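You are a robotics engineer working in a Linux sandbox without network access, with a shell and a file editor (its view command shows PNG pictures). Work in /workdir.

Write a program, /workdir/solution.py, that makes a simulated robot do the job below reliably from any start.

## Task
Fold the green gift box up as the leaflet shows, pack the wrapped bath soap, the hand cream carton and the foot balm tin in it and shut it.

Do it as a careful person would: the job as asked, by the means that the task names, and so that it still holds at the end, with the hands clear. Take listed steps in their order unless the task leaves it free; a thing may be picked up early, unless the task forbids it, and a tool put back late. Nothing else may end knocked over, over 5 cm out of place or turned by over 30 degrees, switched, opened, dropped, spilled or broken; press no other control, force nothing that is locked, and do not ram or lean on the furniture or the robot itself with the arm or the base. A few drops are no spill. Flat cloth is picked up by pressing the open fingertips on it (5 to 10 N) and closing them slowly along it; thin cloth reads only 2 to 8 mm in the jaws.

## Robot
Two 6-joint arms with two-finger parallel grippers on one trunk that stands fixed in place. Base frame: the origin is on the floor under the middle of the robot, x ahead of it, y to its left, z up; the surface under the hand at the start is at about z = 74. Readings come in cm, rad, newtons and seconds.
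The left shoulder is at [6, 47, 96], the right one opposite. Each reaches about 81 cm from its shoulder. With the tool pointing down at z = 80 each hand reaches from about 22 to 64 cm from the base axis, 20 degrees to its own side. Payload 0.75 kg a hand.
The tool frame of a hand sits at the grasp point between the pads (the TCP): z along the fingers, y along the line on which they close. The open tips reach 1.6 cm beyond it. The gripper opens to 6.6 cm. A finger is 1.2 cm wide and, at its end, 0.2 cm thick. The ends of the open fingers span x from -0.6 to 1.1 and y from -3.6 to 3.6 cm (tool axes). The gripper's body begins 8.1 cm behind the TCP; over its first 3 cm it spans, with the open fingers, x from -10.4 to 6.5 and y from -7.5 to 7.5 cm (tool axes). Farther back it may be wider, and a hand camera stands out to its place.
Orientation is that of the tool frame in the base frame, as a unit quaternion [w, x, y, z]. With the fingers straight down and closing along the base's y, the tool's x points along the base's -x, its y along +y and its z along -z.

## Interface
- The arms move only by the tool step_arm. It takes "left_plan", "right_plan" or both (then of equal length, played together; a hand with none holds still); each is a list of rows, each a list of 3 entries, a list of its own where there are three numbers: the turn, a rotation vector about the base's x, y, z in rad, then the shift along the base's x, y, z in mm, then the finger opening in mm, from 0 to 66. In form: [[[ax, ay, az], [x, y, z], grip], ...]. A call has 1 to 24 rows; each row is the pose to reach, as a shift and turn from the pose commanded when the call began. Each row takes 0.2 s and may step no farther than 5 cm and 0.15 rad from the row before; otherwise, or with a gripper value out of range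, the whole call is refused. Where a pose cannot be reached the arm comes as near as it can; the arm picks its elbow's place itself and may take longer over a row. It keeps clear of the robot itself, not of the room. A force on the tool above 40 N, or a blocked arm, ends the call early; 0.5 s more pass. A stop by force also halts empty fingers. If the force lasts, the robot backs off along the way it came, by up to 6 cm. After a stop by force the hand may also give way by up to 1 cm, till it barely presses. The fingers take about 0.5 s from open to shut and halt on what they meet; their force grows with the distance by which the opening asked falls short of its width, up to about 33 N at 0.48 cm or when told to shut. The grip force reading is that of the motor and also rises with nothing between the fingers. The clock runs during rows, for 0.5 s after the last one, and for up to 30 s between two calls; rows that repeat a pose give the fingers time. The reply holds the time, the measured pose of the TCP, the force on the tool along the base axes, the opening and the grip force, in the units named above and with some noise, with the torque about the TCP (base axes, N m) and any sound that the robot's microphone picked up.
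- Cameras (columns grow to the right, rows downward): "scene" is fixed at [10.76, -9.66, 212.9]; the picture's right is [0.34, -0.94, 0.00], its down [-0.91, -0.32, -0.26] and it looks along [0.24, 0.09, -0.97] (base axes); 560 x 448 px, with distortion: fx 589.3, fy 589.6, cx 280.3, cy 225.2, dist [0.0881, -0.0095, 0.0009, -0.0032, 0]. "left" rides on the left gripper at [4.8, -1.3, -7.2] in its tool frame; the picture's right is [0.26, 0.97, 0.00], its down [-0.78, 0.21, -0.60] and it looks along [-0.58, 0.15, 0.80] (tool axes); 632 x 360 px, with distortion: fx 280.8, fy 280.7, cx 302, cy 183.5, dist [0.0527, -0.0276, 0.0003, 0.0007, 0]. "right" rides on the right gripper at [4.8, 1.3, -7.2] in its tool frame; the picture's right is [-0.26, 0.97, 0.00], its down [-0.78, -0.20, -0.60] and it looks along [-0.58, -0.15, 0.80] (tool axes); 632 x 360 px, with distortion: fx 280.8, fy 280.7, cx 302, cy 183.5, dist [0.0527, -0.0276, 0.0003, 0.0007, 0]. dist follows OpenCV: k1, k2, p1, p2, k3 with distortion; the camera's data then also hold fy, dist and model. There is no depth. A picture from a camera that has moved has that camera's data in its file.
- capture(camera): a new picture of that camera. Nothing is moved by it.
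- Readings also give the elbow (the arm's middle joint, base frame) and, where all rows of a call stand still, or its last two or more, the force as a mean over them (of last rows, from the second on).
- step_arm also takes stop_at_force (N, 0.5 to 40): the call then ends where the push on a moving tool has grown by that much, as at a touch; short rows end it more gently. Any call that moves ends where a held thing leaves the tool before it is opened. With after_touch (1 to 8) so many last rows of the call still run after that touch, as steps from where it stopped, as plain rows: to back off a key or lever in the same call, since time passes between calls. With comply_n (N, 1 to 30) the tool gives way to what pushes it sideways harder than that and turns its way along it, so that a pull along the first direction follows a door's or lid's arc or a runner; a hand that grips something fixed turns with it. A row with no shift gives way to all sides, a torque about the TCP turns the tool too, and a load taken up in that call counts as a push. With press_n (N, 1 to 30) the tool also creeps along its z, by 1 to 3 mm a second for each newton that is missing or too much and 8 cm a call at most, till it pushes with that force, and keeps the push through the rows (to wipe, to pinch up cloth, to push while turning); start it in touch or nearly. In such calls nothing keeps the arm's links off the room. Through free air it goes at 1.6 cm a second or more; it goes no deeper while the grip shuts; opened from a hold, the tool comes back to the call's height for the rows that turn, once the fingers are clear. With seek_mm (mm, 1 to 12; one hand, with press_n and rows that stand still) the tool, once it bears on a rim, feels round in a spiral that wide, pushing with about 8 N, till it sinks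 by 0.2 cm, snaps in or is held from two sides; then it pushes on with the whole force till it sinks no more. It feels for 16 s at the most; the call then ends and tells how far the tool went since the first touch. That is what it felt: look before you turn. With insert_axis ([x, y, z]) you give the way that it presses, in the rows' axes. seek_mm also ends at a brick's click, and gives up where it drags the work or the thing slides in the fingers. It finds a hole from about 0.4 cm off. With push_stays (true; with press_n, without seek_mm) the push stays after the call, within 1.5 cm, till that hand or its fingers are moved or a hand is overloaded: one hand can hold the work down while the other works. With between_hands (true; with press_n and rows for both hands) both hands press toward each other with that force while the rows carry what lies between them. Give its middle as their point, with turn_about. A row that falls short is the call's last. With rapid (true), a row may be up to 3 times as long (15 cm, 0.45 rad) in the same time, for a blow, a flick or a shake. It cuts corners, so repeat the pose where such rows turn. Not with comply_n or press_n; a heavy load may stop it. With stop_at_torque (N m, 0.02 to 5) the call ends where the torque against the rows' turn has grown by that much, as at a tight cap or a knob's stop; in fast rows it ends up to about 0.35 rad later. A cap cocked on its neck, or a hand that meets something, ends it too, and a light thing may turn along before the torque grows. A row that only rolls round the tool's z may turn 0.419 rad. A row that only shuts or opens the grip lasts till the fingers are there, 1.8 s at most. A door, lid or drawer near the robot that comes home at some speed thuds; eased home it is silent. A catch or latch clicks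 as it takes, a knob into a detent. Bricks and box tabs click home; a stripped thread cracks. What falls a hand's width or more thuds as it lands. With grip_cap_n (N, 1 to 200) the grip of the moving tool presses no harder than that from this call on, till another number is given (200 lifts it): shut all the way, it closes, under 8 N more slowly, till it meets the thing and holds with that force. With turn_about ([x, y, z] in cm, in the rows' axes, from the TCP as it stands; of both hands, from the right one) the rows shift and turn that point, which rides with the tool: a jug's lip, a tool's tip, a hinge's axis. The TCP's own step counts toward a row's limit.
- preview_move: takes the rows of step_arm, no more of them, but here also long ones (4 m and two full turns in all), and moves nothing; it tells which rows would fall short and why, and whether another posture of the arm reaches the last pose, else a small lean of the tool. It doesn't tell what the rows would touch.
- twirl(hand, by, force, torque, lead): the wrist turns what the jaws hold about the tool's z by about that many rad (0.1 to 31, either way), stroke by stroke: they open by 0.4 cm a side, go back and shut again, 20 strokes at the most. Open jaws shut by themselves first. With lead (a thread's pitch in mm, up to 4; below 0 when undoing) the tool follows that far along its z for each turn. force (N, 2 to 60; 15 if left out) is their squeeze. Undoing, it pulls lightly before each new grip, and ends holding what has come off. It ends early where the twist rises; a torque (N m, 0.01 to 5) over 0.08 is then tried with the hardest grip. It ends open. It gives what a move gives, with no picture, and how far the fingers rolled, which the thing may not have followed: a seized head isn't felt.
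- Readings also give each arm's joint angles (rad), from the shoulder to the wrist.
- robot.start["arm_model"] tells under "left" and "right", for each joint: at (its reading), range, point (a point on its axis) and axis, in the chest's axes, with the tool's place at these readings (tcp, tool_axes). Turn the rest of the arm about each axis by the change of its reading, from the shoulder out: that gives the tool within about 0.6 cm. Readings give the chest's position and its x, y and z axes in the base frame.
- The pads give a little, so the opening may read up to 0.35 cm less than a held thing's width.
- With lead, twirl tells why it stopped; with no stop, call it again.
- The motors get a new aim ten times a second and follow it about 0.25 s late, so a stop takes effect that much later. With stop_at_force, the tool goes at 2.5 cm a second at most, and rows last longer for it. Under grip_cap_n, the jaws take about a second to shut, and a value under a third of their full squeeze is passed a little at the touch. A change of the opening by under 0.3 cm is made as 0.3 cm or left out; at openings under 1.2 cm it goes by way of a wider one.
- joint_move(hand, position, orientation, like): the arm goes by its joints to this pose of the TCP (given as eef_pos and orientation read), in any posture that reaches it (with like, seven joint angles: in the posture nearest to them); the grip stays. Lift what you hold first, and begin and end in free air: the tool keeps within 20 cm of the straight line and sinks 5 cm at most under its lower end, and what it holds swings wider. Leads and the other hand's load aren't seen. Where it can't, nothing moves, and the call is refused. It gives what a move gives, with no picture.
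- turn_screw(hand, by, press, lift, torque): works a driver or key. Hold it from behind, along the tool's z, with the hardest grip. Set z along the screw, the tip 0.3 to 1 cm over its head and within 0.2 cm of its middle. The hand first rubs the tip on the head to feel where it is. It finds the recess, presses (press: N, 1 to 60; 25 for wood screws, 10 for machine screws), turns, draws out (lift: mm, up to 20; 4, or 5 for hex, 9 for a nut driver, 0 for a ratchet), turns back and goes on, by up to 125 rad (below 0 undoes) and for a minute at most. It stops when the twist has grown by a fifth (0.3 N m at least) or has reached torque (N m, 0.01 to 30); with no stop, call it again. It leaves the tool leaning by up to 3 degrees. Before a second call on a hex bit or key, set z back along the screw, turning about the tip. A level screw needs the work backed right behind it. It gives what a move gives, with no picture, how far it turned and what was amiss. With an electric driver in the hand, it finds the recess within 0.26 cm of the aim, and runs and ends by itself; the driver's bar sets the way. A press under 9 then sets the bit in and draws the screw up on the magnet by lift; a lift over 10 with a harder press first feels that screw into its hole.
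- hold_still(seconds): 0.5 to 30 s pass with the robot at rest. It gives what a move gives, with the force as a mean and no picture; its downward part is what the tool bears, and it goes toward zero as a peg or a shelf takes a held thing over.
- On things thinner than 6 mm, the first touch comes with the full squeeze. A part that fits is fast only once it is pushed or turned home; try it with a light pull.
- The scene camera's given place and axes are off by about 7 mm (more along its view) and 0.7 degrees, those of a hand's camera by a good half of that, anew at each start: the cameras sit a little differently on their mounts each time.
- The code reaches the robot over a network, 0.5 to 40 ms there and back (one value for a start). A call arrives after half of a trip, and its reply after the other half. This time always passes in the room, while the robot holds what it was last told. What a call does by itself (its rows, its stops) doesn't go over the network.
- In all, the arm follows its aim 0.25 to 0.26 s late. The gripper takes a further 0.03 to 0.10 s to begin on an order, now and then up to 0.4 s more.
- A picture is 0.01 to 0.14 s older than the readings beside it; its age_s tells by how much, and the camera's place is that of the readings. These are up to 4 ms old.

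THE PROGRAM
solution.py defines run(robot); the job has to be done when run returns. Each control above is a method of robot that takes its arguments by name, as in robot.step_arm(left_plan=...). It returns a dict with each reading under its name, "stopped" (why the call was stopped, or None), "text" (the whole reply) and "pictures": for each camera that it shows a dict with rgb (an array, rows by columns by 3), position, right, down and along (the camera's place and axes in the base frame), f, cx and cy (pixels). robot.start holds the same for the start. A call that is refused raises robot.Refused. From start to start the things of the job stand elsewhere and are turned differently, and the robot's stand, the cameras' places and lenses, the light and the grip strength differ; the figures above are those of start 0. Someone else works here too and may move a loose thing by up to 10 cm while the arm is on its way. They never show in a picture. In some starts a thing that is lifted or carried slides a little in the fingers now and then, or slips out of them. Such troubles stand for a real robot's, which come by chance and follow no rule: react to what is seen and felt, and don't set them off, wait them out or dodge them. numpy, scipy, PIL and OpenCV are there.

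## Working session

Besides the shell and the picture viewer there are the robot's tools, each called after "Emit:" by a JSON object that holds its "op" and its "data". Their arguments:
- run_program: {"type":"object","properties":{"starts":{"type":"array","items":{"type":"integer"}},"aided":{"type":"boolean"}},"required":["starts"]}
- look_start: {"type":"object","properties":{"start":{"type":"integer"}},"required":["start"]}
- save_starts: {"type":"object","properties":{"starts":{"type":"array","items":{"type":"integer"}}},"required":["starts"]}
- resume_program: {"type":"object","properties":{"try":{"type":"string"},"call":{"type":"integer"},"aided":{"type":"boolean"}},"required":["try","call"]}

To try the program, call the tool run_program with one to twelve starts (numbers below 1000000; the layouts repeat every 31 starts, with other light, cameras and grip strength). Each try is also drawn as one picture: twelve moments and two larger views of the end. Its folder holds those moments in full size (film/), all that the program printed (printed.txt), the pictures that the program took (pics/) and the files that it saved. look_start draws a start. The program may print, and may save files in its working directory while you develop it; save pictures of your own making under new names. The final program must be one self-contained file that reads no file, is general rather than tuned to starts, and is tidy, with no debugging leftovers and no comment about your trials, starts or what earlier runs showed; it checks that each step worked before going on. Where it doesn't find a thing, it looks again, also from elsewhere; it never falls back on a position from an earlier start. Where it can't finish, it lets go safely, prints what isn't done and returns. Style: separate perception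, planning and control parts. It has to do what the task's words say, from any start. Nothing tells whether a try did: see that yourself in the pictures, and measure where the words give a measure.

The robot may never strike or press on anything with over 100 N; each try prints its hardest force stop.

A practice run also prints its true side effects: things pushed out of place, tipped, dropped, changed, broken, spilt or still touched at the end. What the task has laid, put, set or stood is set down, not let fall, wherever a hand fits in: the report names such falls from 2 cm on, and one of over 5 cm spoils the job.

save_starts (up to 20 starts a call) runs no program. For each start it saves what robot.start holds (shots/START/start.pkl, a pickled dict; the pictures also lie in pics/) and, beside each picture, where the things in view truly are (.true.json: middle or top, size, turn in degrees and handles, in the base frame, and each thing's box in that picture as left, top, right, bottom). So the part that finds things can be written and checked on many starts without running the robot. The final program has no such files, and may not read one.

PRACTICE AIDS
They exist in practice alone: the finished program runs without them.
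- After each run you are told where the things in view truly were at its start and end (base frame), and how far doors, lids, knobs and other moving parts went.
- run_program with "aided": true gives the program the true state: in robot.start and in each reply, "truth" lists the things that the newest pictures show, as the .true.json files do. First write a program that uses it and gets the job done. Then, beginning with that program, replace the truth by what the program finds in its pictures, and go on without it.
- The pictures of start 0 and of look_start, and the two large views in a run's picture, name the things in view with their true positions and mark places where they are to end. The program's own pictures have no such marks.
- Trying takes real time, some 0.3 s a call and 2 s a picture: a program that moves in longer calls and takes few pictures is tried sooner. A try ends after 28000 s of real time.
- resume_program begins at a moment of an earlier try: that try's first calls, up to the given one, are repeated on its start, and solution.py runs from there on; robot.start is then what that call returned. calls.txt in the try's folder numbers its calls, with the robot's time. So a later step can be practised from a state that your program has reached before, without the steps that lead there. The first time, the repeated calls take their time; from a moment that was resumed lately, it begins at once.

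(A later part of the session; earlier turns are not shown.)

```bash
cd /workdir; cat src/d_plan.py
```

```text
# ---------------------------------------------------------------- planning

class Way(namedtuple('Way', 'p R gap force point', defaults=(None, None, None, None, ZERO))):
    """A waypoint: `point` (tool axes) is at p, the tool is turned to R and pushes with `force`.

    What is None stays as it was.
    """

    def tcp(self):
        return self.p - self.R @ self.point

    def shifted(self, by):
        return self._replace(p=self.p + by)


class Leg:
    """The way from one waypoint to the next: straight for its point, or straight in the joints."""

    def __init__(self, hand, start, way, by_joints):
        self.hand, self.start, self.by_joints = hand, start, by_joints
        self.origin = start.p + start.R @ way.point
        self.end = Way(*(old if new is None else new for old, new in zip(start._replace(p=self.origin), way[:4])),
                       way.point)
        self.twist = to_rotvec(self.end.R @ start.R.T)
        self.joints = [inverse(hand, w.tcp(), w.R) for w in (start, self.end)]

    def at(self, share):
        if self.by_joints:
            p, R = forward(self.hand, self.joints[0] * (1 - share) + self.joints[1] * share)
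        else:
            R = from_rotvec(self.twist * share) @ self.start.R
            p = self.origin * (1 - share) + self.end.p * share - R @ self.end.point
        return Way(p, R, self.end.gap, self.start.force * (1 - share) + self.end.force * share)

    def rows(self, speed, turn_rate, force_rate):
        ways = [self.at(share) for share in np.linspace(0, 1, 7 if self.by_joints else 2)]
        most = max(max(norm(b.p - a.p) / speed, norm(to_rotvec(b.R @ a.R.T)) / turn_rate,
                       norm(b.force - a.force) / force_rate) for a, b in zip(ways, ways[1:]))
        return max(1, int(np.ceil(most * (len(ways) - 1) - 1e-6)))


def stacked(ways):
    """The places and axes of the tool at some waypoints, and their widest opening."""
    return np.array([w.tcp() for w in ways]), np.array([w.R for w in ways]), max(w.gap for w in ways)


def placed(points, poses):
    """Points near the origin, turned and shifted by each of the poses."""
    shifts = np.pad(poses[:, None, :2], ((0, 0), (0, 0), (0, 1)))
    return points @ np.swapaxes(turn(UP, poses[:, 2]), 1, 2) + shifts


def apart(balls, others):
    """The gap between two sets of balls."""
    (a, a_radii), (b, b_radii) = balls, others
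    return (norm(a[..., None, :] - b.reshape(-1, 3)) - a_radii[:, None] - np.resize(b_radii, b.size // 3)).min((-1, -2))


def clear_of(balls, cloud):
    return (cKDTree(cloud).query(balls[0])[0] - balls[1]).min(-1)


class Plan:
    """One style of doing a piece of work on the box: the hand and its key waypoints."""
    STYLES = ()

    def __init__(self, box, *style):
        self.box, self.style, self.liking = box, style, 0.
        self.hand, self.keys = self.lay_out(*style)

    @classmethod
    def options(cls, box, *given):
        return [cls(box, *given, *style) for style in itertools.product(*cls.STYLES)]

    def again(self, box):
        return type(self)(box, *self.style)

    def balls(self):
        return arm_balls(self.hand, *stacked(self.keys))

    def spares_box(self):
        """Whether the hand's body keeps off the table and the box."""
        middles, radii = self.balls()
        body = (middles[:, 6:], radii[6:])
        return clear_of(body, self.box.cloud()).min() > 0.3 and (body[0][..., 2] - body[1]).min() > TABLE + 0.5


class Bend(Plan):
    """Bends a panel up: the inner finger pins the card by the crease, the outer one lifts the edge."""
    STYLES = (HANDS, (1, -1), (0, -3, 3))
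    TILT = 48

    def lay_out(self, name, hand, sign, along):
        panel = PANELS[name]
        self.name, self.sign, self.out = name, sign, self.box.R @ panel.outward
        self.width = ((panel.outline - panel.crease) @ panel.outward).max()
        along *= 0.5 if 'wing' in name else 1
        self.crease = self.box.to_base(panel.crease + along * np.cross(UP, panel.outward) + CARD * UP)
        self.liking = -0.1 * abs(along)
        near, far = self.crease - 0.8 * self.out, self.crease - 3.6 * self.out
        return hand, [self.way(near + 8 * UP, 0, 66), self.way(near, -2, 66),
                      self.way(near, self.TILT, 58), self.way(far, self.TILT, 12)]

    def way(self, tip, tilt, gap, force=None, opening=None):
        """The inner fingertip at `tip`, with the fingers truly `opening` apart."""
        return Way(tip, tool_axes(lean(self.out, tilt), self.sign * self.out), gap, force,
                   fingertip(-self.sign, gap if opening is None else opening))


class Ear(Plan):
    """Swings an ear round its upright hinge, held by its top edge."""
    STYLES = ((1, -1),)
    PEAK = 162

    def lay_out(self, name, sign):
        self.name, self.sign, self.corner = name, sign, np.sign(PANELS[name].crease)
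        ways = [self.way(angle, 30) for angle in (0, 55, 110, self.PEAK + 5)]
        return 'right' if 'front' in name else 'left', [ways[0].shifted(6 * UP), *ways, ways[2].shifted(6 * UP)]

    def way(self, angle, gap):
        along = self.box.R @ (self.corner * (-sin(angle), cos(angle), 0))
        across = self.box.R @ (self.corner * (cos(max(angle, 0)), sin(max(angle, 0)), 0))
        hinge = self.box.to_base(self.corner * (9.65, 8.32, 0) + 3.7 * UP)
        return Way(hinge + 3.9 * along, tool_axes(-UP, self.sign * across), gap, None, TIPS)


class Pin(Plan):
    """Holds the box down with shut fingers on a level face of it."""
    STYLES = ((30, 20), (0, -25, 25), (90, 270, 0, 180))

    def lay_out(self, hand, spot, tilt, heading, roll):
        towards = self.box.R @ turn(UP, heading) @ Y * MIRROR[hand]
        R = tool_axes(lean(towards, tilt), np.cross(UP, towards)) @ turn(UP, roll)
        self.way = Way(self.box.at(*spot), R, 0, None, TIPS)
        self.liking = -0.1 * spot[2] - 0.004 * abs(heading) - 0.1 * (roll % 180 == 0)
        return hand, [self.way.shifted(9 * UP), self.way.shifted(4 * UP), self.way]

    def spares_box(self):
        cloud = self.box.cloud()
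        standing = np.vstack([cloud[cloud[:, 2] > self.way.p[2] + 1.2], ZERO])
        return super().spares_box() and clear_of(self.balls(), standing).min() > 0.4


class Front(Plan):
    """Rolls the front wall, its top and the inner wall over the ears, with the right hand."""

    def lay_out(self):
        self.back = self.box.R[:, 1]
        return 'right', [self.way(-21.5, 9, 38, 48), self.way(-20.6, 0, 20, 66), self.way(-21, 0.2, 42, 45),
                         self.way(-12, 3.6, -12, 0), self.rolling(-20, 2, 56, 20), self.rolling(-9.1, 4.2, 52, 52),
                         self.rolling(-8.9, 2.2, -12, 12)]

    def way(self, y, z, tilt, gap, push=None, opening=None):
        """The outer fingertip at y, z in the box's axes; `push` is (backward, downward)."""
        return Way(self.box.at(0, y, z), tool_axes(lean(self.back, tilt), self.back), gap,
                   None if push is None else push[0] * self.back - push[1] * UP,
                   fingertip(-1, gap if opening is None else opening))

    def rolling(self, y, z, tilt, gap, push=None):
        """Like `way`, but off the middle and, when upright, leaning away from the left hand."""
        way = self.way(y, z, tilt, gap, push).shifted(3.3 * self.box.R[:, 0])
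        return way._replace(R=turn(self.back, np.interp(tilt, [5, 30], [12, 0])) @ way.R)


class Seat(Plan):
    """Presses on the wall top with the flat back of a left finger, so that the tabs go into their slots."""
    STYLES = (((-6.3, 0, 1), (-7.2, -8, 1), (-7, 40, -1)),)

    def lay_out(self, style):
        x, heading, sign = style
        towards = self.box.R @ turn(UP, heading) @ -Y
        R = tool_axes(lean(towards, 61), sign * UP)
        self.way = Way(self.box.at(x, -8.1, 5.85), R, 0, None, np.array([0.3, -0.95 * sign, -0.3]))
        return 'left', [self.way.shifted(4 * UP - 3 * towards), self.way]


class LidLift(Plan):
    """Lifts the lid by its flap with the left hand, pulling it straight so that the back wall's crease bends."""
    STYLES = ((1, -1), (-45, -30))
    TOP = 62

    def lay_out(self, sign, steepest):
        self.sign, self.steepest, self.flap = sign, steepest, max(self.box.angles['lid flap'], 60)
        self.rest = max(self.box.angles['back wall'] + 0.75 * self.box.angles['lid'], 0)
        self.liking = -0.05 * (steepest + 45)
        return 'left', [self.way(0, 30).shifted(6 * UP)] + [self.way(a, 30) for a in (0, self.TOP / 2, self.TOP)]

    def way(self, angle, gap, pull=0.):
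        box = self.box.folded({'back wall': angle, 'lid': min(0.3 * angle, 8), 'lid flap': self.flap})
        back = box.R[:, 1]
        R = tool_axes(lean(-back, max(90 - self.flap - angle, self.steepest)), self.sign * back)
        return Way(box.on('lid flap', (0, 32.3, 0)), R, gap, box.frames['lid'][0] @ (0, pull, 0.3 * pull), TIPS)


class LidPush(Plan):
    """Pushes the lid from behind with the left hand."""
    STYLES = ((1, -1),)

    def lay_out(self, sign):
        self.sign, self.back = sign, self.box.R[:, 1]
        under = self.way(9, 12, 13, 2.6, 55)
        return 'left', [under.shifted(13 * self.back + 12 * UP), under.shifted(6.5 * self.back + 3.5 * UP), under,
                        self.way(96, 15, 4.3, 0.2, 52), self.straddle(54), self.straddle(85)]

    def axes(self, tilt):
        return tool_axes(lean(-self.back, tilt), self.sign * self.back)

    def way(self, wall, lid, up, behind, tilt):
        """The shut fingers `up` cm from the lid's crease and `behind` its outside."""
        box = self.box.folded({'back wall': wall, 'lid': lid})
        return Way(box.on('lid', (0, 13.96 + up, -behind)) + 0.2 * UP, self.axes(tilt), 0, None, TIPS)

    def straddle(self, lid, push=0.):
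        """One finger on the lid and the other behind the back wall."""
        tip = self.way(90, lid, 4.3, CARD / 2, 0).p
        tilt = np.clip(34 + (70 - lid) * 0.55, 22, 50)
        gap = min((8.85 - self.box.to_local(tip)[1]) / cos(tilt) * 10, 66)
        return Way(tip, self.axes(tilt), gap, -push * UP, fingertip(-self.sign, gap))


class Tuck(Plan):
    """Steadies the front wall, then guides the lid's flap in, with the right hand's shut fingers."""
    STYLES = ((1, -1),)

    def lay_out(self, sign):
        self.back = self.box.R[:, 1]
        self.R = tool_axes(lean(self.back, 45), sign * self.back)
        return 'right', [self.way(-10, 12), self.way(-8.6, 5.7), self.way(-12, 7), self.way(-5.5, 5.7)]

    def way(self, y, z):
        return Way(self.box.at(0, y, z), self.R, 0, None, TIPS)

    def on_flap(self, wall, lid, flap, before=0., push=0.):
        box = self.box.folded({'back wall': wall, 'lid': lid, 'lid flap': flap})
        return Way(box.on('lid flap', (0, 33, -CARD / 2 - before)), self.R, 0, push * self.back, TIPS)


class Carry(Plan):
    """Takes the box by a side that stands."""
    STYLES = (HANDS, (1, -1), (0, -4, 4), (0, -20, 20))

    def lay_out(self, name, hand, sign, along, slant):
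        panel, R = PANELS[name], self.box.frames[name][0]
        fingers = R @ (Y * sin(slant) - panel.outward * cos(slant))
        self.way = Way(self.box.on(name, panel.crease + 3.6 * panel.outward + along * Y),
                       tool_axes(fingers, sign * R[:, 2]), 30, None, TIPS)
        self.liking = -0.01 * abs(slant) - 0.03 * abs(along)
        return hand, [self.way.shifted(7 * UP), self.way]


class Drag(Plan):
    """Slides the flat blank with both fingertips on its floor."""
    STYLES = (HANDS, (1, -1), range(0, 360, 45), (0, 20, 35))

    def lay_out(self, hand, sign, heading, tilt):
        towards = self.box.R @ turn(UP, heading) @ X
        R = tool_axes(lean(towards, tilt), sign * np.cross(UP, towards))
        self.way, self.liking = Way(self.box.at(0, 0, CARD), R, 66, None, TIPS), -0.01 * tilt
        return hand, [self.way.shifted(8 * UP), self.way]


class Transfer:
    """Takes a good across its width and sets it down as `target`, `level` cm above the table."""

    def __init__(self, good, target, level, hand, sign, slant):
        self.good, self.target, self.level, self.hand, self.style = good, target, level, hand, (hand, sign, slant)
        self.pick, self.place = (
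            Way(g.at(0.6 * sin(slant), 0, z + 0.6 + 0.3 * abs(sin(slant))),
                tool_axes(lean(g.R[:, 0], slant), sign * g.R[:, 1]), min(10 * good.width + spare, 66), None, TIPS)
            for g, z, spare in ((good, 0, 20), (target, level, 10)))
        self.lookout = self.pick.shifted(9 * UP + 2.5 * self.pick.R[:, 0] * FLAT)._replace(gap=66)
        self.load = (good.ring(GOOD_HEIGHT / 2, 0.8) - self.pick.tcp()) @ self.pick.R

    def again(self, good, target):
        """The same style for slightly different poses."""
        def like(new, old):
            return new.moved((*new.pose[:2], old.pose[2] + wrap(new.pose[2] - old.pose[2], 180)))

        good = good.moved((*good.pose[:2], self.good.pose[2])) if good.name == 'tin' else like(good, self.good)
        return Transfer(good, like(target, self.target), self.level, *self.style)


GRID = np.stack(np.meshgrid(np.arange(26, 58, 1.5), np.arange(-16, 32, 2.)), -1).reshape(-1, 2)
PACKING = {'carton': (-3.6, 0), 'tin': (2.4, 4.7), 'soap': (2.4, -2.6)}
PARKING = {hand: Way(np.array([33., -42 * MIRROR[hand], 101]), DOWN, 66) for hand in HANDS}


class Room:
    """What is known to stand on the table, and the choices that follow from it."""
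    ENOUGH, PLENTY = 0.8, 2.5

    def __init__(self):
        self.table = self.leaflet = self.box = None
        self.goods, self.offsets = {}, dict.fromkeys(HANDS, np.zeros(6))

    def ease(self, hand, p, R, gap):
        """How many cm poses keep from the joints' ends, the robot's stand and the leaflet."""
        q = inverse(hand, p, R) - self.offsets[hand] + SAG
        joints = 25 * np.minimum(q - JOINT_LOW, JOINT_HIGH - q).min(-1)
        stretch = (UPPER_ARM + FOREARM) * (np.cos(0.075) - np.cos((q[..., 2] - ELBOW_OFFSET) / 2))
        middles, radii = arm_balls(hand, p, R, gap)
        free = np.minimum(np.maximum(middles[..., 0] - STAND_FRONT, middles[..., 2] - STAND_TOP),
                          self.leaflet.distance(middles)) - radii
        return np.min([joints, 1.5 * stretch, free.min(-1)], axis=0)

    def rate(self, plan, poses=None):
        """A plan's least ease; with poses, that of a plan made at the origin, at each of them."""
        p, R, gap = stacked(plan.keys)
        tips = np.array([key.p for key in plan.keys])
        if poses is not None:
            p, R, tips = placed(p, poses), turn(UP, poses[:, 2])[:, None] @ R, placed(tips, poses)
        support = np.where(tips[..., 2] < TABLE + 1, self.table.inside(tips) + 0.5, np.inf)
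        unbroken = np.abs(np.diff(inverse(plan.hand, p, R), axis=-2)).max((-1, -2)) < 3
        return np.where(unbroken, np.minimum(self.ease(plan.hand, p, R, gap), support).min(-1), -9)

    def best(self, plans, beside=None):
        """The easiest plan, if any will do; `beside` is a plan of the other hand to keep off."""
        def score(plan):
            room = min(self.rate(plan), self.PLENTY)
            if beside and room > 0:
                room = min(room, apart(plan.balls(), beside.balls()).min() - 2)
            return room + plan.liking if room > 0 else -np.inf

        plan = max(plans, key=score, default=None)
        return plan if plan and score(plan) > -np.inf else None

    def rate_work(self, work, poses):
        """For each pose of the box, the ease of a piece of work: a list of plans' kinds."""
        rating = np.full(len(poses), self.PLENTY)
        for kind, *given in work:
            best = np.full(len(poses), -9.)
            for plan in kind.options(Box(), *given):
                unsure = (best < rating) & (rating > -1)
                if unsure.any():
                    best[unsure] = np.maximum(best[unsure], self.rate(plan, poses[unsure]))
            rating = np.minimum(rating, best)
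        return rating

    def footing(self, poses):
        """How well the box would lie on the table, and clear of the leaflet and the stand."""
        cloud = placed(Box(angles=self.box.angles).cloud()[::2], poses)
        middle = placed(np.array([(x, y, TABLE) for x in (-6, 6) for y in (-8, 22)]), poses)
        return np.min([self.leaflet.distance(cloud).min(1), cloud[..., 0].min(1) - STAND_FRONT,
                       self.table.inside(middle).min(1)], axis=0)

    def stations(self, works, may_turn):
        """Poses of the box for the first work and as many of the next as can be, the best first."""
        yaws = np.arange(-60., 61, 10) if may_turn else self.box.pose[2:]
        poses = np.array([(*spot, yaw) for spot in GRID for yaw in yaws])
        rating = np.minimum(self.footing(poses), self.PLENTY)
        poses, rating, worth = poses[rating > 0.5], rating[rating > 0.5], np.zeros((rating > 0.5).sum())
        good = np.ones(len(poses), bool)
        for i, work in enumerate(works):
            better = np.minimum(rating[good], self.rate_work(work, poses[good]))
            keep = better > (self.ENOUGH + 0.7 if i else min(self.ENOUGH + 0.7, better.max(initial=0) - 0.3))
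            good[good] = keep
            rating[good], worth[good] = better[keep], i + 1
            if not good.any():
                break
        change = norm(poses[:, :2] - self.box.pose[:2]) + 0.2 * np.abs(poses[:, 2] - self.box.pose[2])
        score = 0.6 * worth + rating - 0.025 * change
        return [poses[i] for i in np.argsort(-score) if worth[i] and rating[i] > 0][:60]

    def haul(self, target):
        """A hold on the box and the poses, on the way to `target`, through which it can take it."""
        poses, box = np.linspace(self.box.pose, target, 13), Box(angles=self.box.angles)
        footing = self.footing(poses)
        if footing.min() < min(footing[0] - 0.3, 0.5):
            return None, poses[:1]
        sides = [side for side in ('left side', 'right side') if box.angles[side] > 70]
        plans = [plan for side in sides for plan in Carry.options(box, side)] or Drag.options(box)
        best = (0, None, 1)
        for plan in plans:
            ease = np.minimum.accumulate(np.minimum(self.rate(plan, poses), self.PLENTY))
            count = (ease > 0.3).sum()
            score = count + ease[count - 1] + plan.liking
            if count > 3 and score > best[0] and plan.spares_box():
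                best = (score, plan.again(self.box), count)
        return best[1], poses[:best[2]]

    def first_haul(self, targets):
        """The haul to the best target that one hold reaches, or else as far as one gets."""
        hauls = []
        for rank, target in enumerate(targets):
            plan, poses = self.haul(target)
            if plan and np.allclose(poses[-1], target) and (rank < 20 or not hauls):
                return plan, poses
            hauls += [(plan, poses)] if plan else []
        if not hauls:
            raise Trouble('the box cannot be brought within reach')
        return hauls[0]

    def cloud(self, without=None):
        return np.vstack([self.box.cloud()] + [good.cloud() for name, good in self.goods.items() if name != without])

    def transfer(self, good, targets, level):
        """The best way to bring a good to one of the targets, or None."""
        def turned(thing):
            turns = range(0, 360, 15) if thing.name == 'tin' else (0, 180)
            return [thing.moved(thing.pose + (0, 0, by)) for by in turns]

        cloud, best = self.cloud(good.name), (-np.inf, None)

        def room(hand, *ways):
            p, R, gap = stacked(ways)
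            ease = self.ease(hand, p, R, gap).min()
            if ease < 0.2:
                return -np.inf
            middles, radii = arm_balls(hand, p[0], R[0], ways[0].gap)
            free = min(clear_of((middles, radii), cloud) + 0.6, (middles[6:, 2] - radii[6:]).min() - TABLE - 0.5)
            return min(ease, self.PLENTY) + 2 * min(free, 1) if free > 0 else -np.inf

        for hand, slant in itertools.product(HANDS, (0, 12, 24, 34, 44)):
            for sign in (1, -1):
                picks = [(room(hand, t.pick, t.lookout), t.good)
                         for t in (Transfer(g, g, level, hand, sign, slant) for g in turned(good))]
                first, held = max(picks, key=lambda pair: pair[0])
                for target in targets if first > -np.inf else ():
                    plan = Transfer(held, target, level, hand, sign, slant)
                    score = min(first, room(hand, plan.place, plan.place.shifted(9 * UP))) - 0.03 * slant
                    best = max(best, (score - 0.5 * (hand == 'left'), plan), key=lambda pair: pair[0])
        return best[1]

    def free_spots(self, good, keep_off):
        """Places for a good to wait at, clear of some balls; the handiest first."""
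        spots = np.array([(x, y, TABLE + 1) for x in range(28, 64, 2) for y in range(-48, -6, 2)])
        taken = np.vstack([self.cloud(good.name)] + [middles.reshape(-1, 3) for middles, _ in keep_off])
        radii = np.concatenate([np.zeros(len(self.cloud(good.name)))]
                               + [np.resize(r, middles.size // 3) for middles, r in keep_off])
        low = taken[:, 2] - radii < TABLE + 4
        free = np.min([(norm((spots[:, None] - taken[low])[..., :2]) - radii[low]).min(1) - 8,
                       self.table.inside(spots) - 7, self.leaflet.distance(spots) - 12], axis=0)
        score = np.minimum(free, 1) - 0.03 * np.abs(spots[:, 1] + 38) - 0.02 * np.abs(spots[:, 0] - 42)
        return spots[np.argsort(-score)[:4], :2]

    def route(self, hand, start, end, other, load=None):
        """Waypoints, joined in the joints, that keep clear of all that is known, and by how much.

        `other` are the other arm's balls and `load` the points of a held good in tool axes.
        """
        cloud, gap = self.cloud(), max(start.gap, end.gap)

        def clearance(ways):
            p, R, _ = stacked(ways)
            middles, radii = arm_balls(hand, p, R, gap)
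            free = [self.ease(hand, p, R, gap) + 1, clear_of((middles, radii), cloud),
                    apart((middles, radii), other) - 1.5, (middles[..., 2] - radii).min(-1) - TABLE]
            if load is not None:
                free.append(clear_of((p[:, None] + load @ np.swapaxes(R, 1, 2), GOOD_HEIGHT / 2), cloud))
            return np.min(free, axis=0)

        def raised(way, z, pulled=0.):
            inward = (np.array([33., way.tcp()[1], 0]) - way.tcp()) * FLAT * pulled
            return Way(way.tcp() + UP * max(z - way.tcp()[2], 0) + inward, way.R, gap)

        wanted = np.minimum(clearance([start, end._replace(gap=gap)]) - 0.4, 1.5)
        best = (-np.inf, None)
        for z, pulled in ((0, 0), (86, 0), (91, 0), (97, 0), (91, 0.6), (97, 1), (104, 0.6)):
            vias = [raised(start, z, pulled), raised(end, z, pulled)] if z else []
            ways = [start, *vias, raised(end, 0)]
            samples = [Leg(hand, a, b._replace(force=ZERO), True).at(share)
                       for a, b in zip([start] + [w._replace(force=ZERO) for w in ways[1:]], ways[1:])
                       for share in np.linspace(0, 1, 12)]
            near = [norm(stacked(samples)[0] - way.tcp()) for way in (start, end)]
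            needed = np.min([want + 0.15 * np.maximum(d - 2, 0) for want, d in zip(wanted, near)], axis=0)
            spare = (clearance(samples) - np.minimum(needed, 1.5)).min()
            best = max(best, (spare, vias + [end]), key=lambda pair: pair[0])
            if spare >= 0:
                break
        return best[1], best[0]


def lookouts(room, hand, target):
    """Poses from which a hand's camera sees a point, with its joints at varied angles."""
    m, towards = MIRROR[hand], (target - SHOULDER[hand]) * FLAT
    heading, ways = np.degrees(np.arctan2(towards[1], towards[0])), []
    for yaw, roll, pitch, height in ((0, 0, 10, 30), (50, -25, 0, 25), (-50, 25, 0, 25), (-80 * m, -20 * m, -10, 23),
                                     (20 * m, 20 * m, -20, 28), (-30 * m, 0, -30, 23)):
        R = turn(UP, heading) @ turn(Y, pitch) @ turn(X, roll) @ turn(UP, yaw) @ DOWN
        sight = R @ unit([-0.33, 0, 0.94])
        ideal = target + sight * height / sight[2] - R @ MOUNTS[hand][0]
        spots = ideal + np.array(list(itertools.product(range(-24, 25, 3), range(-24, 25, 3), (0, 4))))
        ease = room.ease(hand, spots, np.broadcast_to(R, (len(spots), 3, 3)), 66)
        ways.append(Way(spots[np.argmax(10 * np.minimum(ease, 4) - norm(spots - ideal))], R, 66))
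    return ways
```

```bash
cd /workdir; cat src/e_control.py src/f_skills.py
```

```text
# ---------------------------------------------------------------- control

FRICTION = np.radians([0.2, 0.72, 0.35, 0.05, 0.1, 0.15])
STIFFNESS = np.array([90, 286, 215, 60, 90, 15.])


class Arm:
    """One arm: its readings, its known errors and what it was last told.

    `goal` is where the tool is meant to be and how hard it pushes there.  `command` is the
    pose that the robot is asked for to that end, with sag, friction and push allowed for.
    """

    def __init__(self, hand, reading):
        self.hand = hand
        self.offsets, self.trim, self.lag, self.heading = np.zeros((4, 6))
        self.read(reading)
        self.goal = Way(*self.pose(), 66, ZERO)
        position, axes = camera_pose(reading['pictures'][hand])
        self.from_camera = (self.goal.p - position) @ axes, axes.T @ self.goal.R
        self.command = forward(hand, self.q + SAG)

    def read(self, reading):
        R = Rotation.from_quat(np.roll(reading[f'{self.hand}_orientation'], -1)).as_matrix()
        self.q = inverse(self.hand, np.array(reading[f'{self.hand}_eef_pos']), R)
        self.gap, self.squeeze = 10 * reading[f'{self.hand}_finger_gap'], reading[f'{self.hand}_grasp_force']

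    def read_picture(self, picture):
        position, axes = camera_pose(picture)
        self.q = inverse(self.hand, position + axes @ self.from_camera[0], axes @ self.from_camera[1])

    def pose(self):
        return forward(self.hand, self.q + self.offsets + self.trim)

    def at(self, point):
        p, R = self.pose()
        return p + R @ point

    def balls(self):
        return arm_balls(self.hand, *self.pose(), self.gap)

    def correct(self, offsets, trim):
        """Take on new errors without moving."""
        q = inverse(self.hand, self.goal.p, self.goal.R) + offsets + trim - self.offsets - self.trim
        self.goal = Way(*forward(self.hand, q), self.goal.gap, self.goal.force)
        self.offsets, self.trim = offsets, trim

    def trim_by(self, error):
        """Allow for a small shift and turn of the tool that its camera has shown."""
        J, scale = jacobian(self.hand, self.q) / doubt(0.05, 0.1)[:, None], np.radians(1.5)
        trim = np.linalg.solve(J.T @ J + np.eye(6) / scale ** 2, J.T @ (error / doubt(0.05, 0.1)))
        self.correct(self.offsets, self.trim + trim)

    def wound(self, way):
        """The joint angles for a waypoint, and how far the push winds the soft joints up."""
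        q = inverse(self.hand, way.p, way.R)
        if not way.force.any():
            return q, np.zeros(6)
        return q, way.force @ jacobian(self.hand, q, TIPS)[:3] / 100 / STIFFNESS

    def commands(self, rows):
        before, poses = sum(self.wound(self.goal)), []
        for row in rows:
            q, wind = self.wound(row)
            if norm(forward(self.hand, q)[0] - row.p) > 0.5 or np.abs(q + wind - before).max() > 1:
                raise Setback(f'the {self.hand} hand cannot reach {row.p.round(1)}')
            moving = np.clip(self.heading + (q + wind - before) / 0.002, -1, 1)
            self.heading = np.where(np.abs(wind) > 0.7 * FRICTION, np.sign(wind), moving)
            before = q + wind
            poses.append(forward(self.hand, before - self.offsets - self.trim + SAG + self.lag
                                 + FRICTION * self.heading))
        return poses


class Hands:
    """Drives both arms along waypoints."""

    def __init__(self, robot):
        self.robot, self.heard = robot, ''
        self.arms = {hand: Arm(hand, robot.start) for hand in HANDS}

    def __getitem__(self, hand):
        return self.arms[hand]

    def call(self, tool, **arguments):
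        try:
            reply = getattr(self.robot, tool)(**arguments)
        except self.robot.Refused as refusal:
            raise Setback(f'{tool} was refused: {refusal}') from refusal
        for arm in self.arms.values():
            arm.read(reply)
        self.heard += ' '.join(re.findall('heard:.*', reply['text']))
        return reply

    def capture(self, camera):
        picture = self.robot.capture(camera=camera)['pictures'][camera]
        if camera in HANDS:
            self[camera].read_picture(picture)
        return picture

    def wait(self, seconds):
        self.call('hold_still', seconds=seconds)

    def follow(self, plans, speed=3., turn_rate=0.12, force_rate=5., hold=1, by_joints=False, **options):
        """Play a list of waypoints for each hand in `plans`, at so many cm, rad and N a row."""
        rows, last = {hand: [] for hand in plans}, {hand: self[hand].goal for hand in plans}
        for ways in zip(*plans.values()):
            legs = {hand: Leg(hand, last[hand], way, by_joints) for hand, way in zip(plans, ways)}
            count = max(leg.rows(speed, turn_rate, force_rate) for leg in legs.values())
            for hand, leg in legs.items():
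                rows[hand] += [leg.at((i + 1) / count) for i in range(count)]
                last[hand] = rows[hand][-1]
        queue = {}
        for hand in plans:
            rows[hand] += [last[hand]] * hold
            if by_joints:
                self[hand].lag = np.zeros(6)
            queue[hand] = list(zip(rows[hand], self[hand].commands(rows[hand])))
        self.play(queue, options)

    def play(self, queue, options):
        """Send rows until all are done.  A card that slips from the fingers only interrupts them."""
        slips = 0
        while any(queue.values()):
            self.shorten_steps(queue)
            plans = {f'{hand}_plan': [[to_rotvec(R @ self[hand].command[1].T).tolist(),
                                       (10 * (p - self[hand].command[0])).tolist(),
                                       float(np.clip(row.gap, 0, 66))] for row, (p, R) in rows[:24]]
                     for hand, rows in queue.items()}
            reply = self.call('step_arm', **plans, **options)
            stopped = reply['stopped'] or 'out of reach' in reply['text']
            slipped = stopped and 'held thing left' in reply['text'] and slips < 6
            in_row = re.search(r'in row (\d+)', reply['text'])
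            done = int(in_row.group(1)) - 1 if stopped and in_row else 24
            for hand, rows in queue.items():
                if done:
                    self[hand].goal, self[hand].command = rows[:done][-1]
                del rows[:done]
            if stopped:
                slips, left = slips + 1, max(map(len, queue.values()))
                for hand in HANDS if reply['stopped'] else list(queue):
                    arm = self[hand]
                    if not slipped:
                        arm.goal, arm.lag = Way(*arm.pose(), arm.goal.gap, ZERO), np.zeros(6)
                    elif hand not in queue and arm.goal.force.any():
                        queue[hand] = [(arm.goal, arm.command)] * left
                    arm.command = forward(hand, arm.q + SAG)
                if not slipped:
                    raise Setback(f'a move was stopped: {reply["stopped"] or "out of reach"}')

    def shorten_steps(self, queue):
        """Halve steps that are longer than a row may be."""
        i = 0
        while i < max(map(len, queue.values())):
            steps = {hand: (rows[i - 1][1] if i else self[hand].command, rows[i][1]) for hand, rows in queue.items()}
            if all(norm(b[0] - a[0]) < 4.9 and norm(to_rotvec(b[1] @ a[1].T)) < 0.147 for a, b in steps.values()):
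                i += 1
                continue
            for hand, (a, b) in steps.items():
                halfway = ((a[0] + b[0]) / 2, from_rotvec(to_rotvec(b[1] @ a[1].T) / 2) @ a[1])
                queue[hand].insert(i, (queue[hand][i][0], halfway))

    def go(self, hand, *ways, **options):
        self.follow({hand: ways}, **options)

    def take_bearings(self, hand):
        """In free air, see that the arm is about at its goal; if not, reckon its command anew."""
        arm = self[hand]
        if norm(arm.pose()[0] - arm.goal.p) > 1.2:
            arm.command = forward(hand, arm.q + SAG + arm.lag + FRICTION * arm.heading)
            self.go(hand, Way())

    def settle(self, hand):
        """In free air, take out what the arm falls short of its goal."""
        arm = self[hand]
        for _ in range(3):
            if norm(arm.pose()[0] - arm.goal.p) < 0.12:
                return
            short = inverse(hand, arm.goal.p, arm.goal.R) - arm.offsets - arm.trim - arm.q
            arm.lag = np.clip(arm.lag + short, -0.03, 0.03)
            arm.heading = np.where(np.abs(short) > 0.0015, np.sign(short), arm.heading)
            self.go(hand, Way())

    def touch(self, hand, way, **options):
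        """Come down lightly on what is expected at a waypoint; returns where it was met."""
        self.go(hand, way.shifted(1.2 * UP), **options)
        self.settle(hand)
        self.go(hand, way, way._replace(force=-6 * UP), speed=0.6)
        return self[hand].at(way.point)

    def lift_off(self, hand, by, gap=None):
        """Stop pushing and draw back."""
        self.go(hand, Way(gap=gap, force=ZERO), Way(self[hand].pose()[0] + by), force_rate=8, hold=0)


# ---------------------------------------------------------------- skills

class Worker:
    """Looking, getting about, and moving the box and the goods."""

    def __init__(self, robot):
        self.hands, self.eyes, self.room = Hands(robot), Eyes(robot.start['pictures']), Room()
        self.held, self.cramped, self.loose, self.packed = None, False, {}, set()

    @property
    def box(self):
        return self.room.box

    def view(self, camera, picture=None):
        picture = picture or self.hands.capture(camera)
        if camera == 'scene':
            view = self.eyes.scene_view(picture)
        else:
            arm = self.hands[camera]
            arm.correct(arm.offsets, np.zeros(6))
            view = self.eyes.hand_view(camera, picture, arm.q + arm.offsets, arm.gap)
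        if self.room.leaflet:
            view.hide(self.room.leaflet)
        return view

    def look(self, *hands, hinges=None, drift=0.8):
        """Find the box and some of its hinges anew; returns how far it was from where it was thought."""
        views, before = [self.view(camera) for camera in ('scene', *hands)], self.box
        self.loose.update(hinges or {})
        box, wrong = track_box(views, before, hinges or {}, drift)
        if wrong > 0.05:
            found = search_box(views[:1], box, before.pose[2] + np.arange(-45, 46, 5))
            start = found if track_box(views, found, hinges or {}, 2)[1] < wrong else before
            box, wrong = track_box(views, start, hinges or {}, 2 if start is found else drift)
        if wrong > 0.25:
            raise Setback('the box does not look as it should')
        self.room.box = box
        for hand, view in zip(hands, views[1:]):
            self.hands[hand].trim_by(view.error)
        return norm(box.at(0, 10) - before.at(0, 10)) + 0.15 * abs(box.pose[2] - before.pose[2])

    def spot_goods(self, views, names):
        """Note where these goods are seen; returns the names of those that are not."""
        def allowed(point):
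            return self.room.table.inside(point) > -6 and self.room.leaflet.distance(point) > 0

        missing = []
        for name in names:
            good = next(filter(None, (find_good(view, name, allowed) for view in views)), None)
            if good:
                self.room.goods[name] = good
            else:
                missing.append(name)
        return missing

    def seek_goods(self, names):
        """Look for goods with the scene camera, and if need be from several places with the hands."""
        missing = self.spot_goods([self.view('scene')], names)
        for hand, x, y in (('right', 38, -28), ('right', 26, -24), ('right', 52, -24), ('right', 40, -6),
                           ('right', 36, -44), ('left', 36, 6), ('left', 36, 26)):
            if not missing:
                return
            self.travel(hand, lookouts(self.room, hand, np.array([x, y, TABLE]))[0])
            missing = self.spot_goods([self.view(hand), self.view('scene')], missing)
        if missing:
            raise Trouble(f'the {missing[0]} is nowhere to be seen')

    def travel(self, hand, way, load=None, hold=1):
        """Go through free air to a waypoint, sending the other hand off if it is in the way."""
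        other = self.hands[OTHER[hand]]
        route, spare = self.room.route(hand, self.hands[hand].goal, way, other.balls(), load)
        if spare < -0.5 and not other.goal.force.any() and way is not PARKING[hand] and not self.parked(other.hand):
            self.park(other.hand)
            route, spare = self.room.route(hand, self.hands[hand].goal, way, other.balls(), load)
        if spare < -2.5:
            raise Setback(f'the {hand} hand has no clear way')
        self.hands.go(hand, *route, speed=4.5, turn_rate=0.135, by_joints=True, hold=hold)
        self.hands.take_bearings(hand)

    def parked(self, hand):
        return norm(self.hands[hand].goal.p - PARKING[hand].p) < 4

    def unpin(self, hand):
        if self.hands[hand].goal.force.any():
            self.hands.lift_off(hand, 9 * UP)

    def park(self, *hands):
        for hand in hands:
            self.unpin(hand)
            if not self.parked(hand):
                self.travel(hand, PARKING[hand])

    def choose(self, plans, beside=None):
        plan = self.room.best(plans, beside)
        if plan is None:
            raise Cramped('no hand can get at the box there')
        return plan

    def approach(self, plan, hover, hinges=None):
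        """Go to `hover(plan)` and look, till the box is where the plan has it; returns the plan as it then is."""
        for _ in range(3):
            self.travel(plan.hand, hover(plan))
            moved = self.look(plan.hand, hinges=hinges)
            plan = plan.again(self.box)
            if moved < 2:
                return plan
            if self.room.rate(plan) < 0:
                break
        raise Setback('the box has been moved')

    def pin(self, plan, spots):
        """Have the other hand hold the box down, clear of a plan's hand."""
        hand = OTHER[plan.hand]
        arm = self.hands[hand]
        if arm.goal.force.any() and apart(plan.balls(), arm.balls()).min() > 3:
            return
        self.unpin(hand)
        pins = [pin for spot in spots for pin in Pin.options(self.box, hand, spot)]
        pin = self.choose([pin for pin in pins if self.room.rate(pin) > 0 and pin.spares_box()], plan)
        pin = self.approach(pin, lambda pin: pin.keys[0])
        tip = self.hands.touch(hand, pin.way)
        if abs(tip[2] - pin.way.p[2]) > 0.8:
            raise Setback('the finger did not come down on the box')
        self.hands.go(hand, Way(tip, force=-22 * UP, point=TIPS))

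    def make_ready(self, works):
        """Bring the box to where the first of the works can be done, and the goods out of its way."""
        room = self.room
        for _ in range(6):
            ease = room.rate_work(works[0], self.box.pose[None])[0]
            if ease > room.ENOUGH and not self.cramped:
                break
            targets = room.stations(works, max(self.box.angles['left side'], self.box.angles['right side']) > 70)
            if self.cramped:
                self.cramped, targets = False, [t for t in targets if norm(t - self.box.pose) > 4]
            elif targets and ease > max(0, room.rate_work(works[0], targets[0][None])[0] - 0.5):
                break
            if not targets:
                break
            self.park(*HANDS)
            self.move_box(*room.first_haul(targets))
        plans = [self.choose(kind.options(self.box, *given)) for kind, *given in works[0]]
        self.clear_goods([plan.balls() for plan in plans])

    def move_box(self, plan, poses):
        hand, sweep = plan.hand, [self.box.moved(pose) for pose in poses[::2]]
        self.clear_goods([(box.cloud()[None, ::2], 1.) for box in sweep] + [plan.again(box).balls() for box in sweep])
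        plan = self.approach(plan, lambda plan: plan.keys[0])
        poses = np.linspace(self.box.pose, poses[-1], 7)
        if isinstance(plan, Drag):
            tip = self.hands.touch(hand, plan.way)
            shift = np.r_[poses[-1, :2] - poses[0, :2], 0]
            self.hands.go(hand, Way(tip, force=-10 * UP, point=TIPS),
                          Way(tip + shift, force=4 * unit(shift) - 10 * UP, point=TIPS), speed=1.2)
            self.hands.lift_off(hand, 8 * UP)
        else:
            self.pinch(hand, plan.way)
            ways = [plan.again(self.box.moved(pose)).way._replace(gap=0) for pose in poses]
            self.hands.go(hand, *[way.shifted(0.3 * UP) for way in ways], ways[-1], speed=1.5, turn_rate=0.06)
            self.hands.go(hand, Way(gap=30), ways[-1].shifted(8 * UP)._replace(gap=30))
        self.room.box = self.box.moved(poses[-1])
        self.look(hand, drift=2)

    def pinch(self, hand, way, force=200):
        """Come down over an edge of card and shut the fingers on it."""
        self.hands.go(hand, way.shifted(-3.5 * way.R[:, 2]), way, speed=2)
        self.hands.settle(hand)
        self.hands.go(hand, Way(gap=0), hold=2 if force > 30 else 5, grip_cap_n=force)
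        if not 1.2 < self.hands[hand].gap < 6:
            raise Setback('the fingers did not take the card')

    def clear_goods(self, keep_off):
        """Put aside the goods that lie too near some sets of balls."""
        names = [name for name in GOOD_SIZES if name not in self.packed]
        if names:
            self.spot_goods([self.view('scene')], names)
        for name in names:
            good = self.room.goods.get(name)
            if good is None or min(clear_of(balls, good.cloud()).min() for balls in keep_off) < 2:
                self.park('left')
                spots = self.room.free_spots(good, keep_off)
                self.move_good(name, lambda: [Good(name, *spot, yaw) for spot in spots for yaw in range(0, 360, 45)])

    def move_good(self, name, targets, into_box=False):
        """Bring a good to one of `targets()` and see that it is there."""
        for _ in range(6):
            plan = self.take(name, targets, CARD * into_box)
            if plan and self.put(plan, targets if into_box else None):
                return
        raise Trouble(f'the {name} could not be moved')

    def take(self, name, targets, level):
        """Pick a good up; returns the plan for the rest, or None if that is to be tried again."""
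        if name not in self.room.goods:
            self.seek_goods([name])
        good = self.room.goods[name]
        plan = self.room.transfer(good, targets(), level)
        if plan is None:
            if level and self.room.transfer(good, [good], 0):
                spots = self.room.free_spots(good, [])
                self.move_good(name, lambda: [Good(name, *spot, yaw) for spot in spots for yaw in range(0, 360, 45)])
            else:
                self.pull_nearer(good)
            return None
        hand, arm = plan.hand, self.hands[plan.hand]
        self.travel(hand, plan.lookout)
        del self.room.goods[name]
        if self.spot_goods([self.view(hand)], [name]):
            return None
        seen = plan.again(self.room.goods[name], plan.target)
        if norm(seen.good.origin - good.origin) > 2.5 or abs(seen.good.pose[2] - plan.good.pose[2]) > 15:
            return None
        plan = seen
        self.hands.go(hand, plan.pick.shifted(3 * UP))
        self.hands.settle(hand)
        self.hands.go(hand, plan.pick, speed=1)
        if arm.at(TIPS)[2] < plan.pick.p[2] + 0.8:
            self.hands.go(hand, Way(gap=10 * good.width - 14), hold=5, grip_cap_n=15)
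        if not self.grips(hand):
            self.hands.go(hand, plan.pick, plan.lookout)
            return None
        self.held = plan
        del self.room.goods[name]
        self.hands.go(hand, plan.pick.shifted(8.5 * UP)._replace(gap=None), hold=0)
        return plan

    def grips(self, hand):
        arm = self.hands[hand]
        return arm.squeeze > 4 and arm.gap > arm.goal.gap + 2

    def put(self, plan, targets):
        """Set the held good down; returns whether it is then seen in its place."""
        hand, name = plan.hand, plan.good.name
        gap = self.hands[hand].goal.gap
        if self.grips(hand):
            self.travel(hand, plan.place.shifted(8.5 * UP)._replace(gap=gap), plan.load)
        if targets and self.grips(hand):
            self.look(hand)
            plan = plan.again(plan.good, targets()[0])
            self.hands.go(hand, plan.place.shifted(7 * UP)._replace(gap=gap), plan.place.shifted(3 * UP)._replace(gap=gap))
        if not self.grips(hand):
            self.held = None
            self.hands.go(hand, Way(self.hands[hand].goal.p + 3 * UP, gap=plan.place.gap))
            return False
        self.hands.settle(hand)
        self.set_down(hand, plan.place)
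        self.hands.go(hand, plan.place.shifted(7 * UP),
                      plan.place.shifted(9 * UP + 2.5 * plan.place.R[:, 0] * FLAT)._replace(gap=66))
        if self.spot_goods([self.view(hand), self.view('scene')], [name]):
            return False
        return norm(self.room.goods[name].origin - plan.target.origin) < (1.5 if targets else 3)

    def set_down(self, hand, way):
        shut = way._replace(gap=None)
        self.hands.go(hand, shut.shifted(1.2 * UP), speed=1.5, hold=0)
        self.hands.go(hand, shut, shut._replace(force=-4 * UP), speed=0.5)
        self.hands.go(hand, Way(self.hands[hand].pose()[0], gap=way.gap, force=ZERO), hold=2)
        self.held = None

    def pull_nearer(self, good):
        """Slide a good that no hand can take towards the right shoulder, with a finger on its top."""
        raise Trouble(f'the {good.name} is out of reach')

    def recover(self):
        """After a setback: put down what is held, let go and draw both hands back."""
        if self.held:
            hand, arm = self.held.hand, self.hands[self.held.hand]
            if self.grips(hand):
                self.travel(hand, self.held.pick.shifted(8.5 * UP)._replace(gap=arm.goal.gap), self.held.load)
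                self.set_down(hand, self.held.pick)
            self.held = None
        for hand in HANDS:
            arm = self.hands[hand]
            if not self.parked(hand):
                self.hands.go(hand, Way(arm.pose()[0], gap=min(arm.gap + 20, 66), force=ZERO), grip_cap_n=200)
                back = arm.goal.shifted(3 * UP - 5 * arm.goal.R[:, 2])
                if self.room.ease(hand, back.p, back.R, back.gap) > -1:
                    self.hands.go(hand, back, speed=2, hold=0)
        self.park(*HANDS)
```

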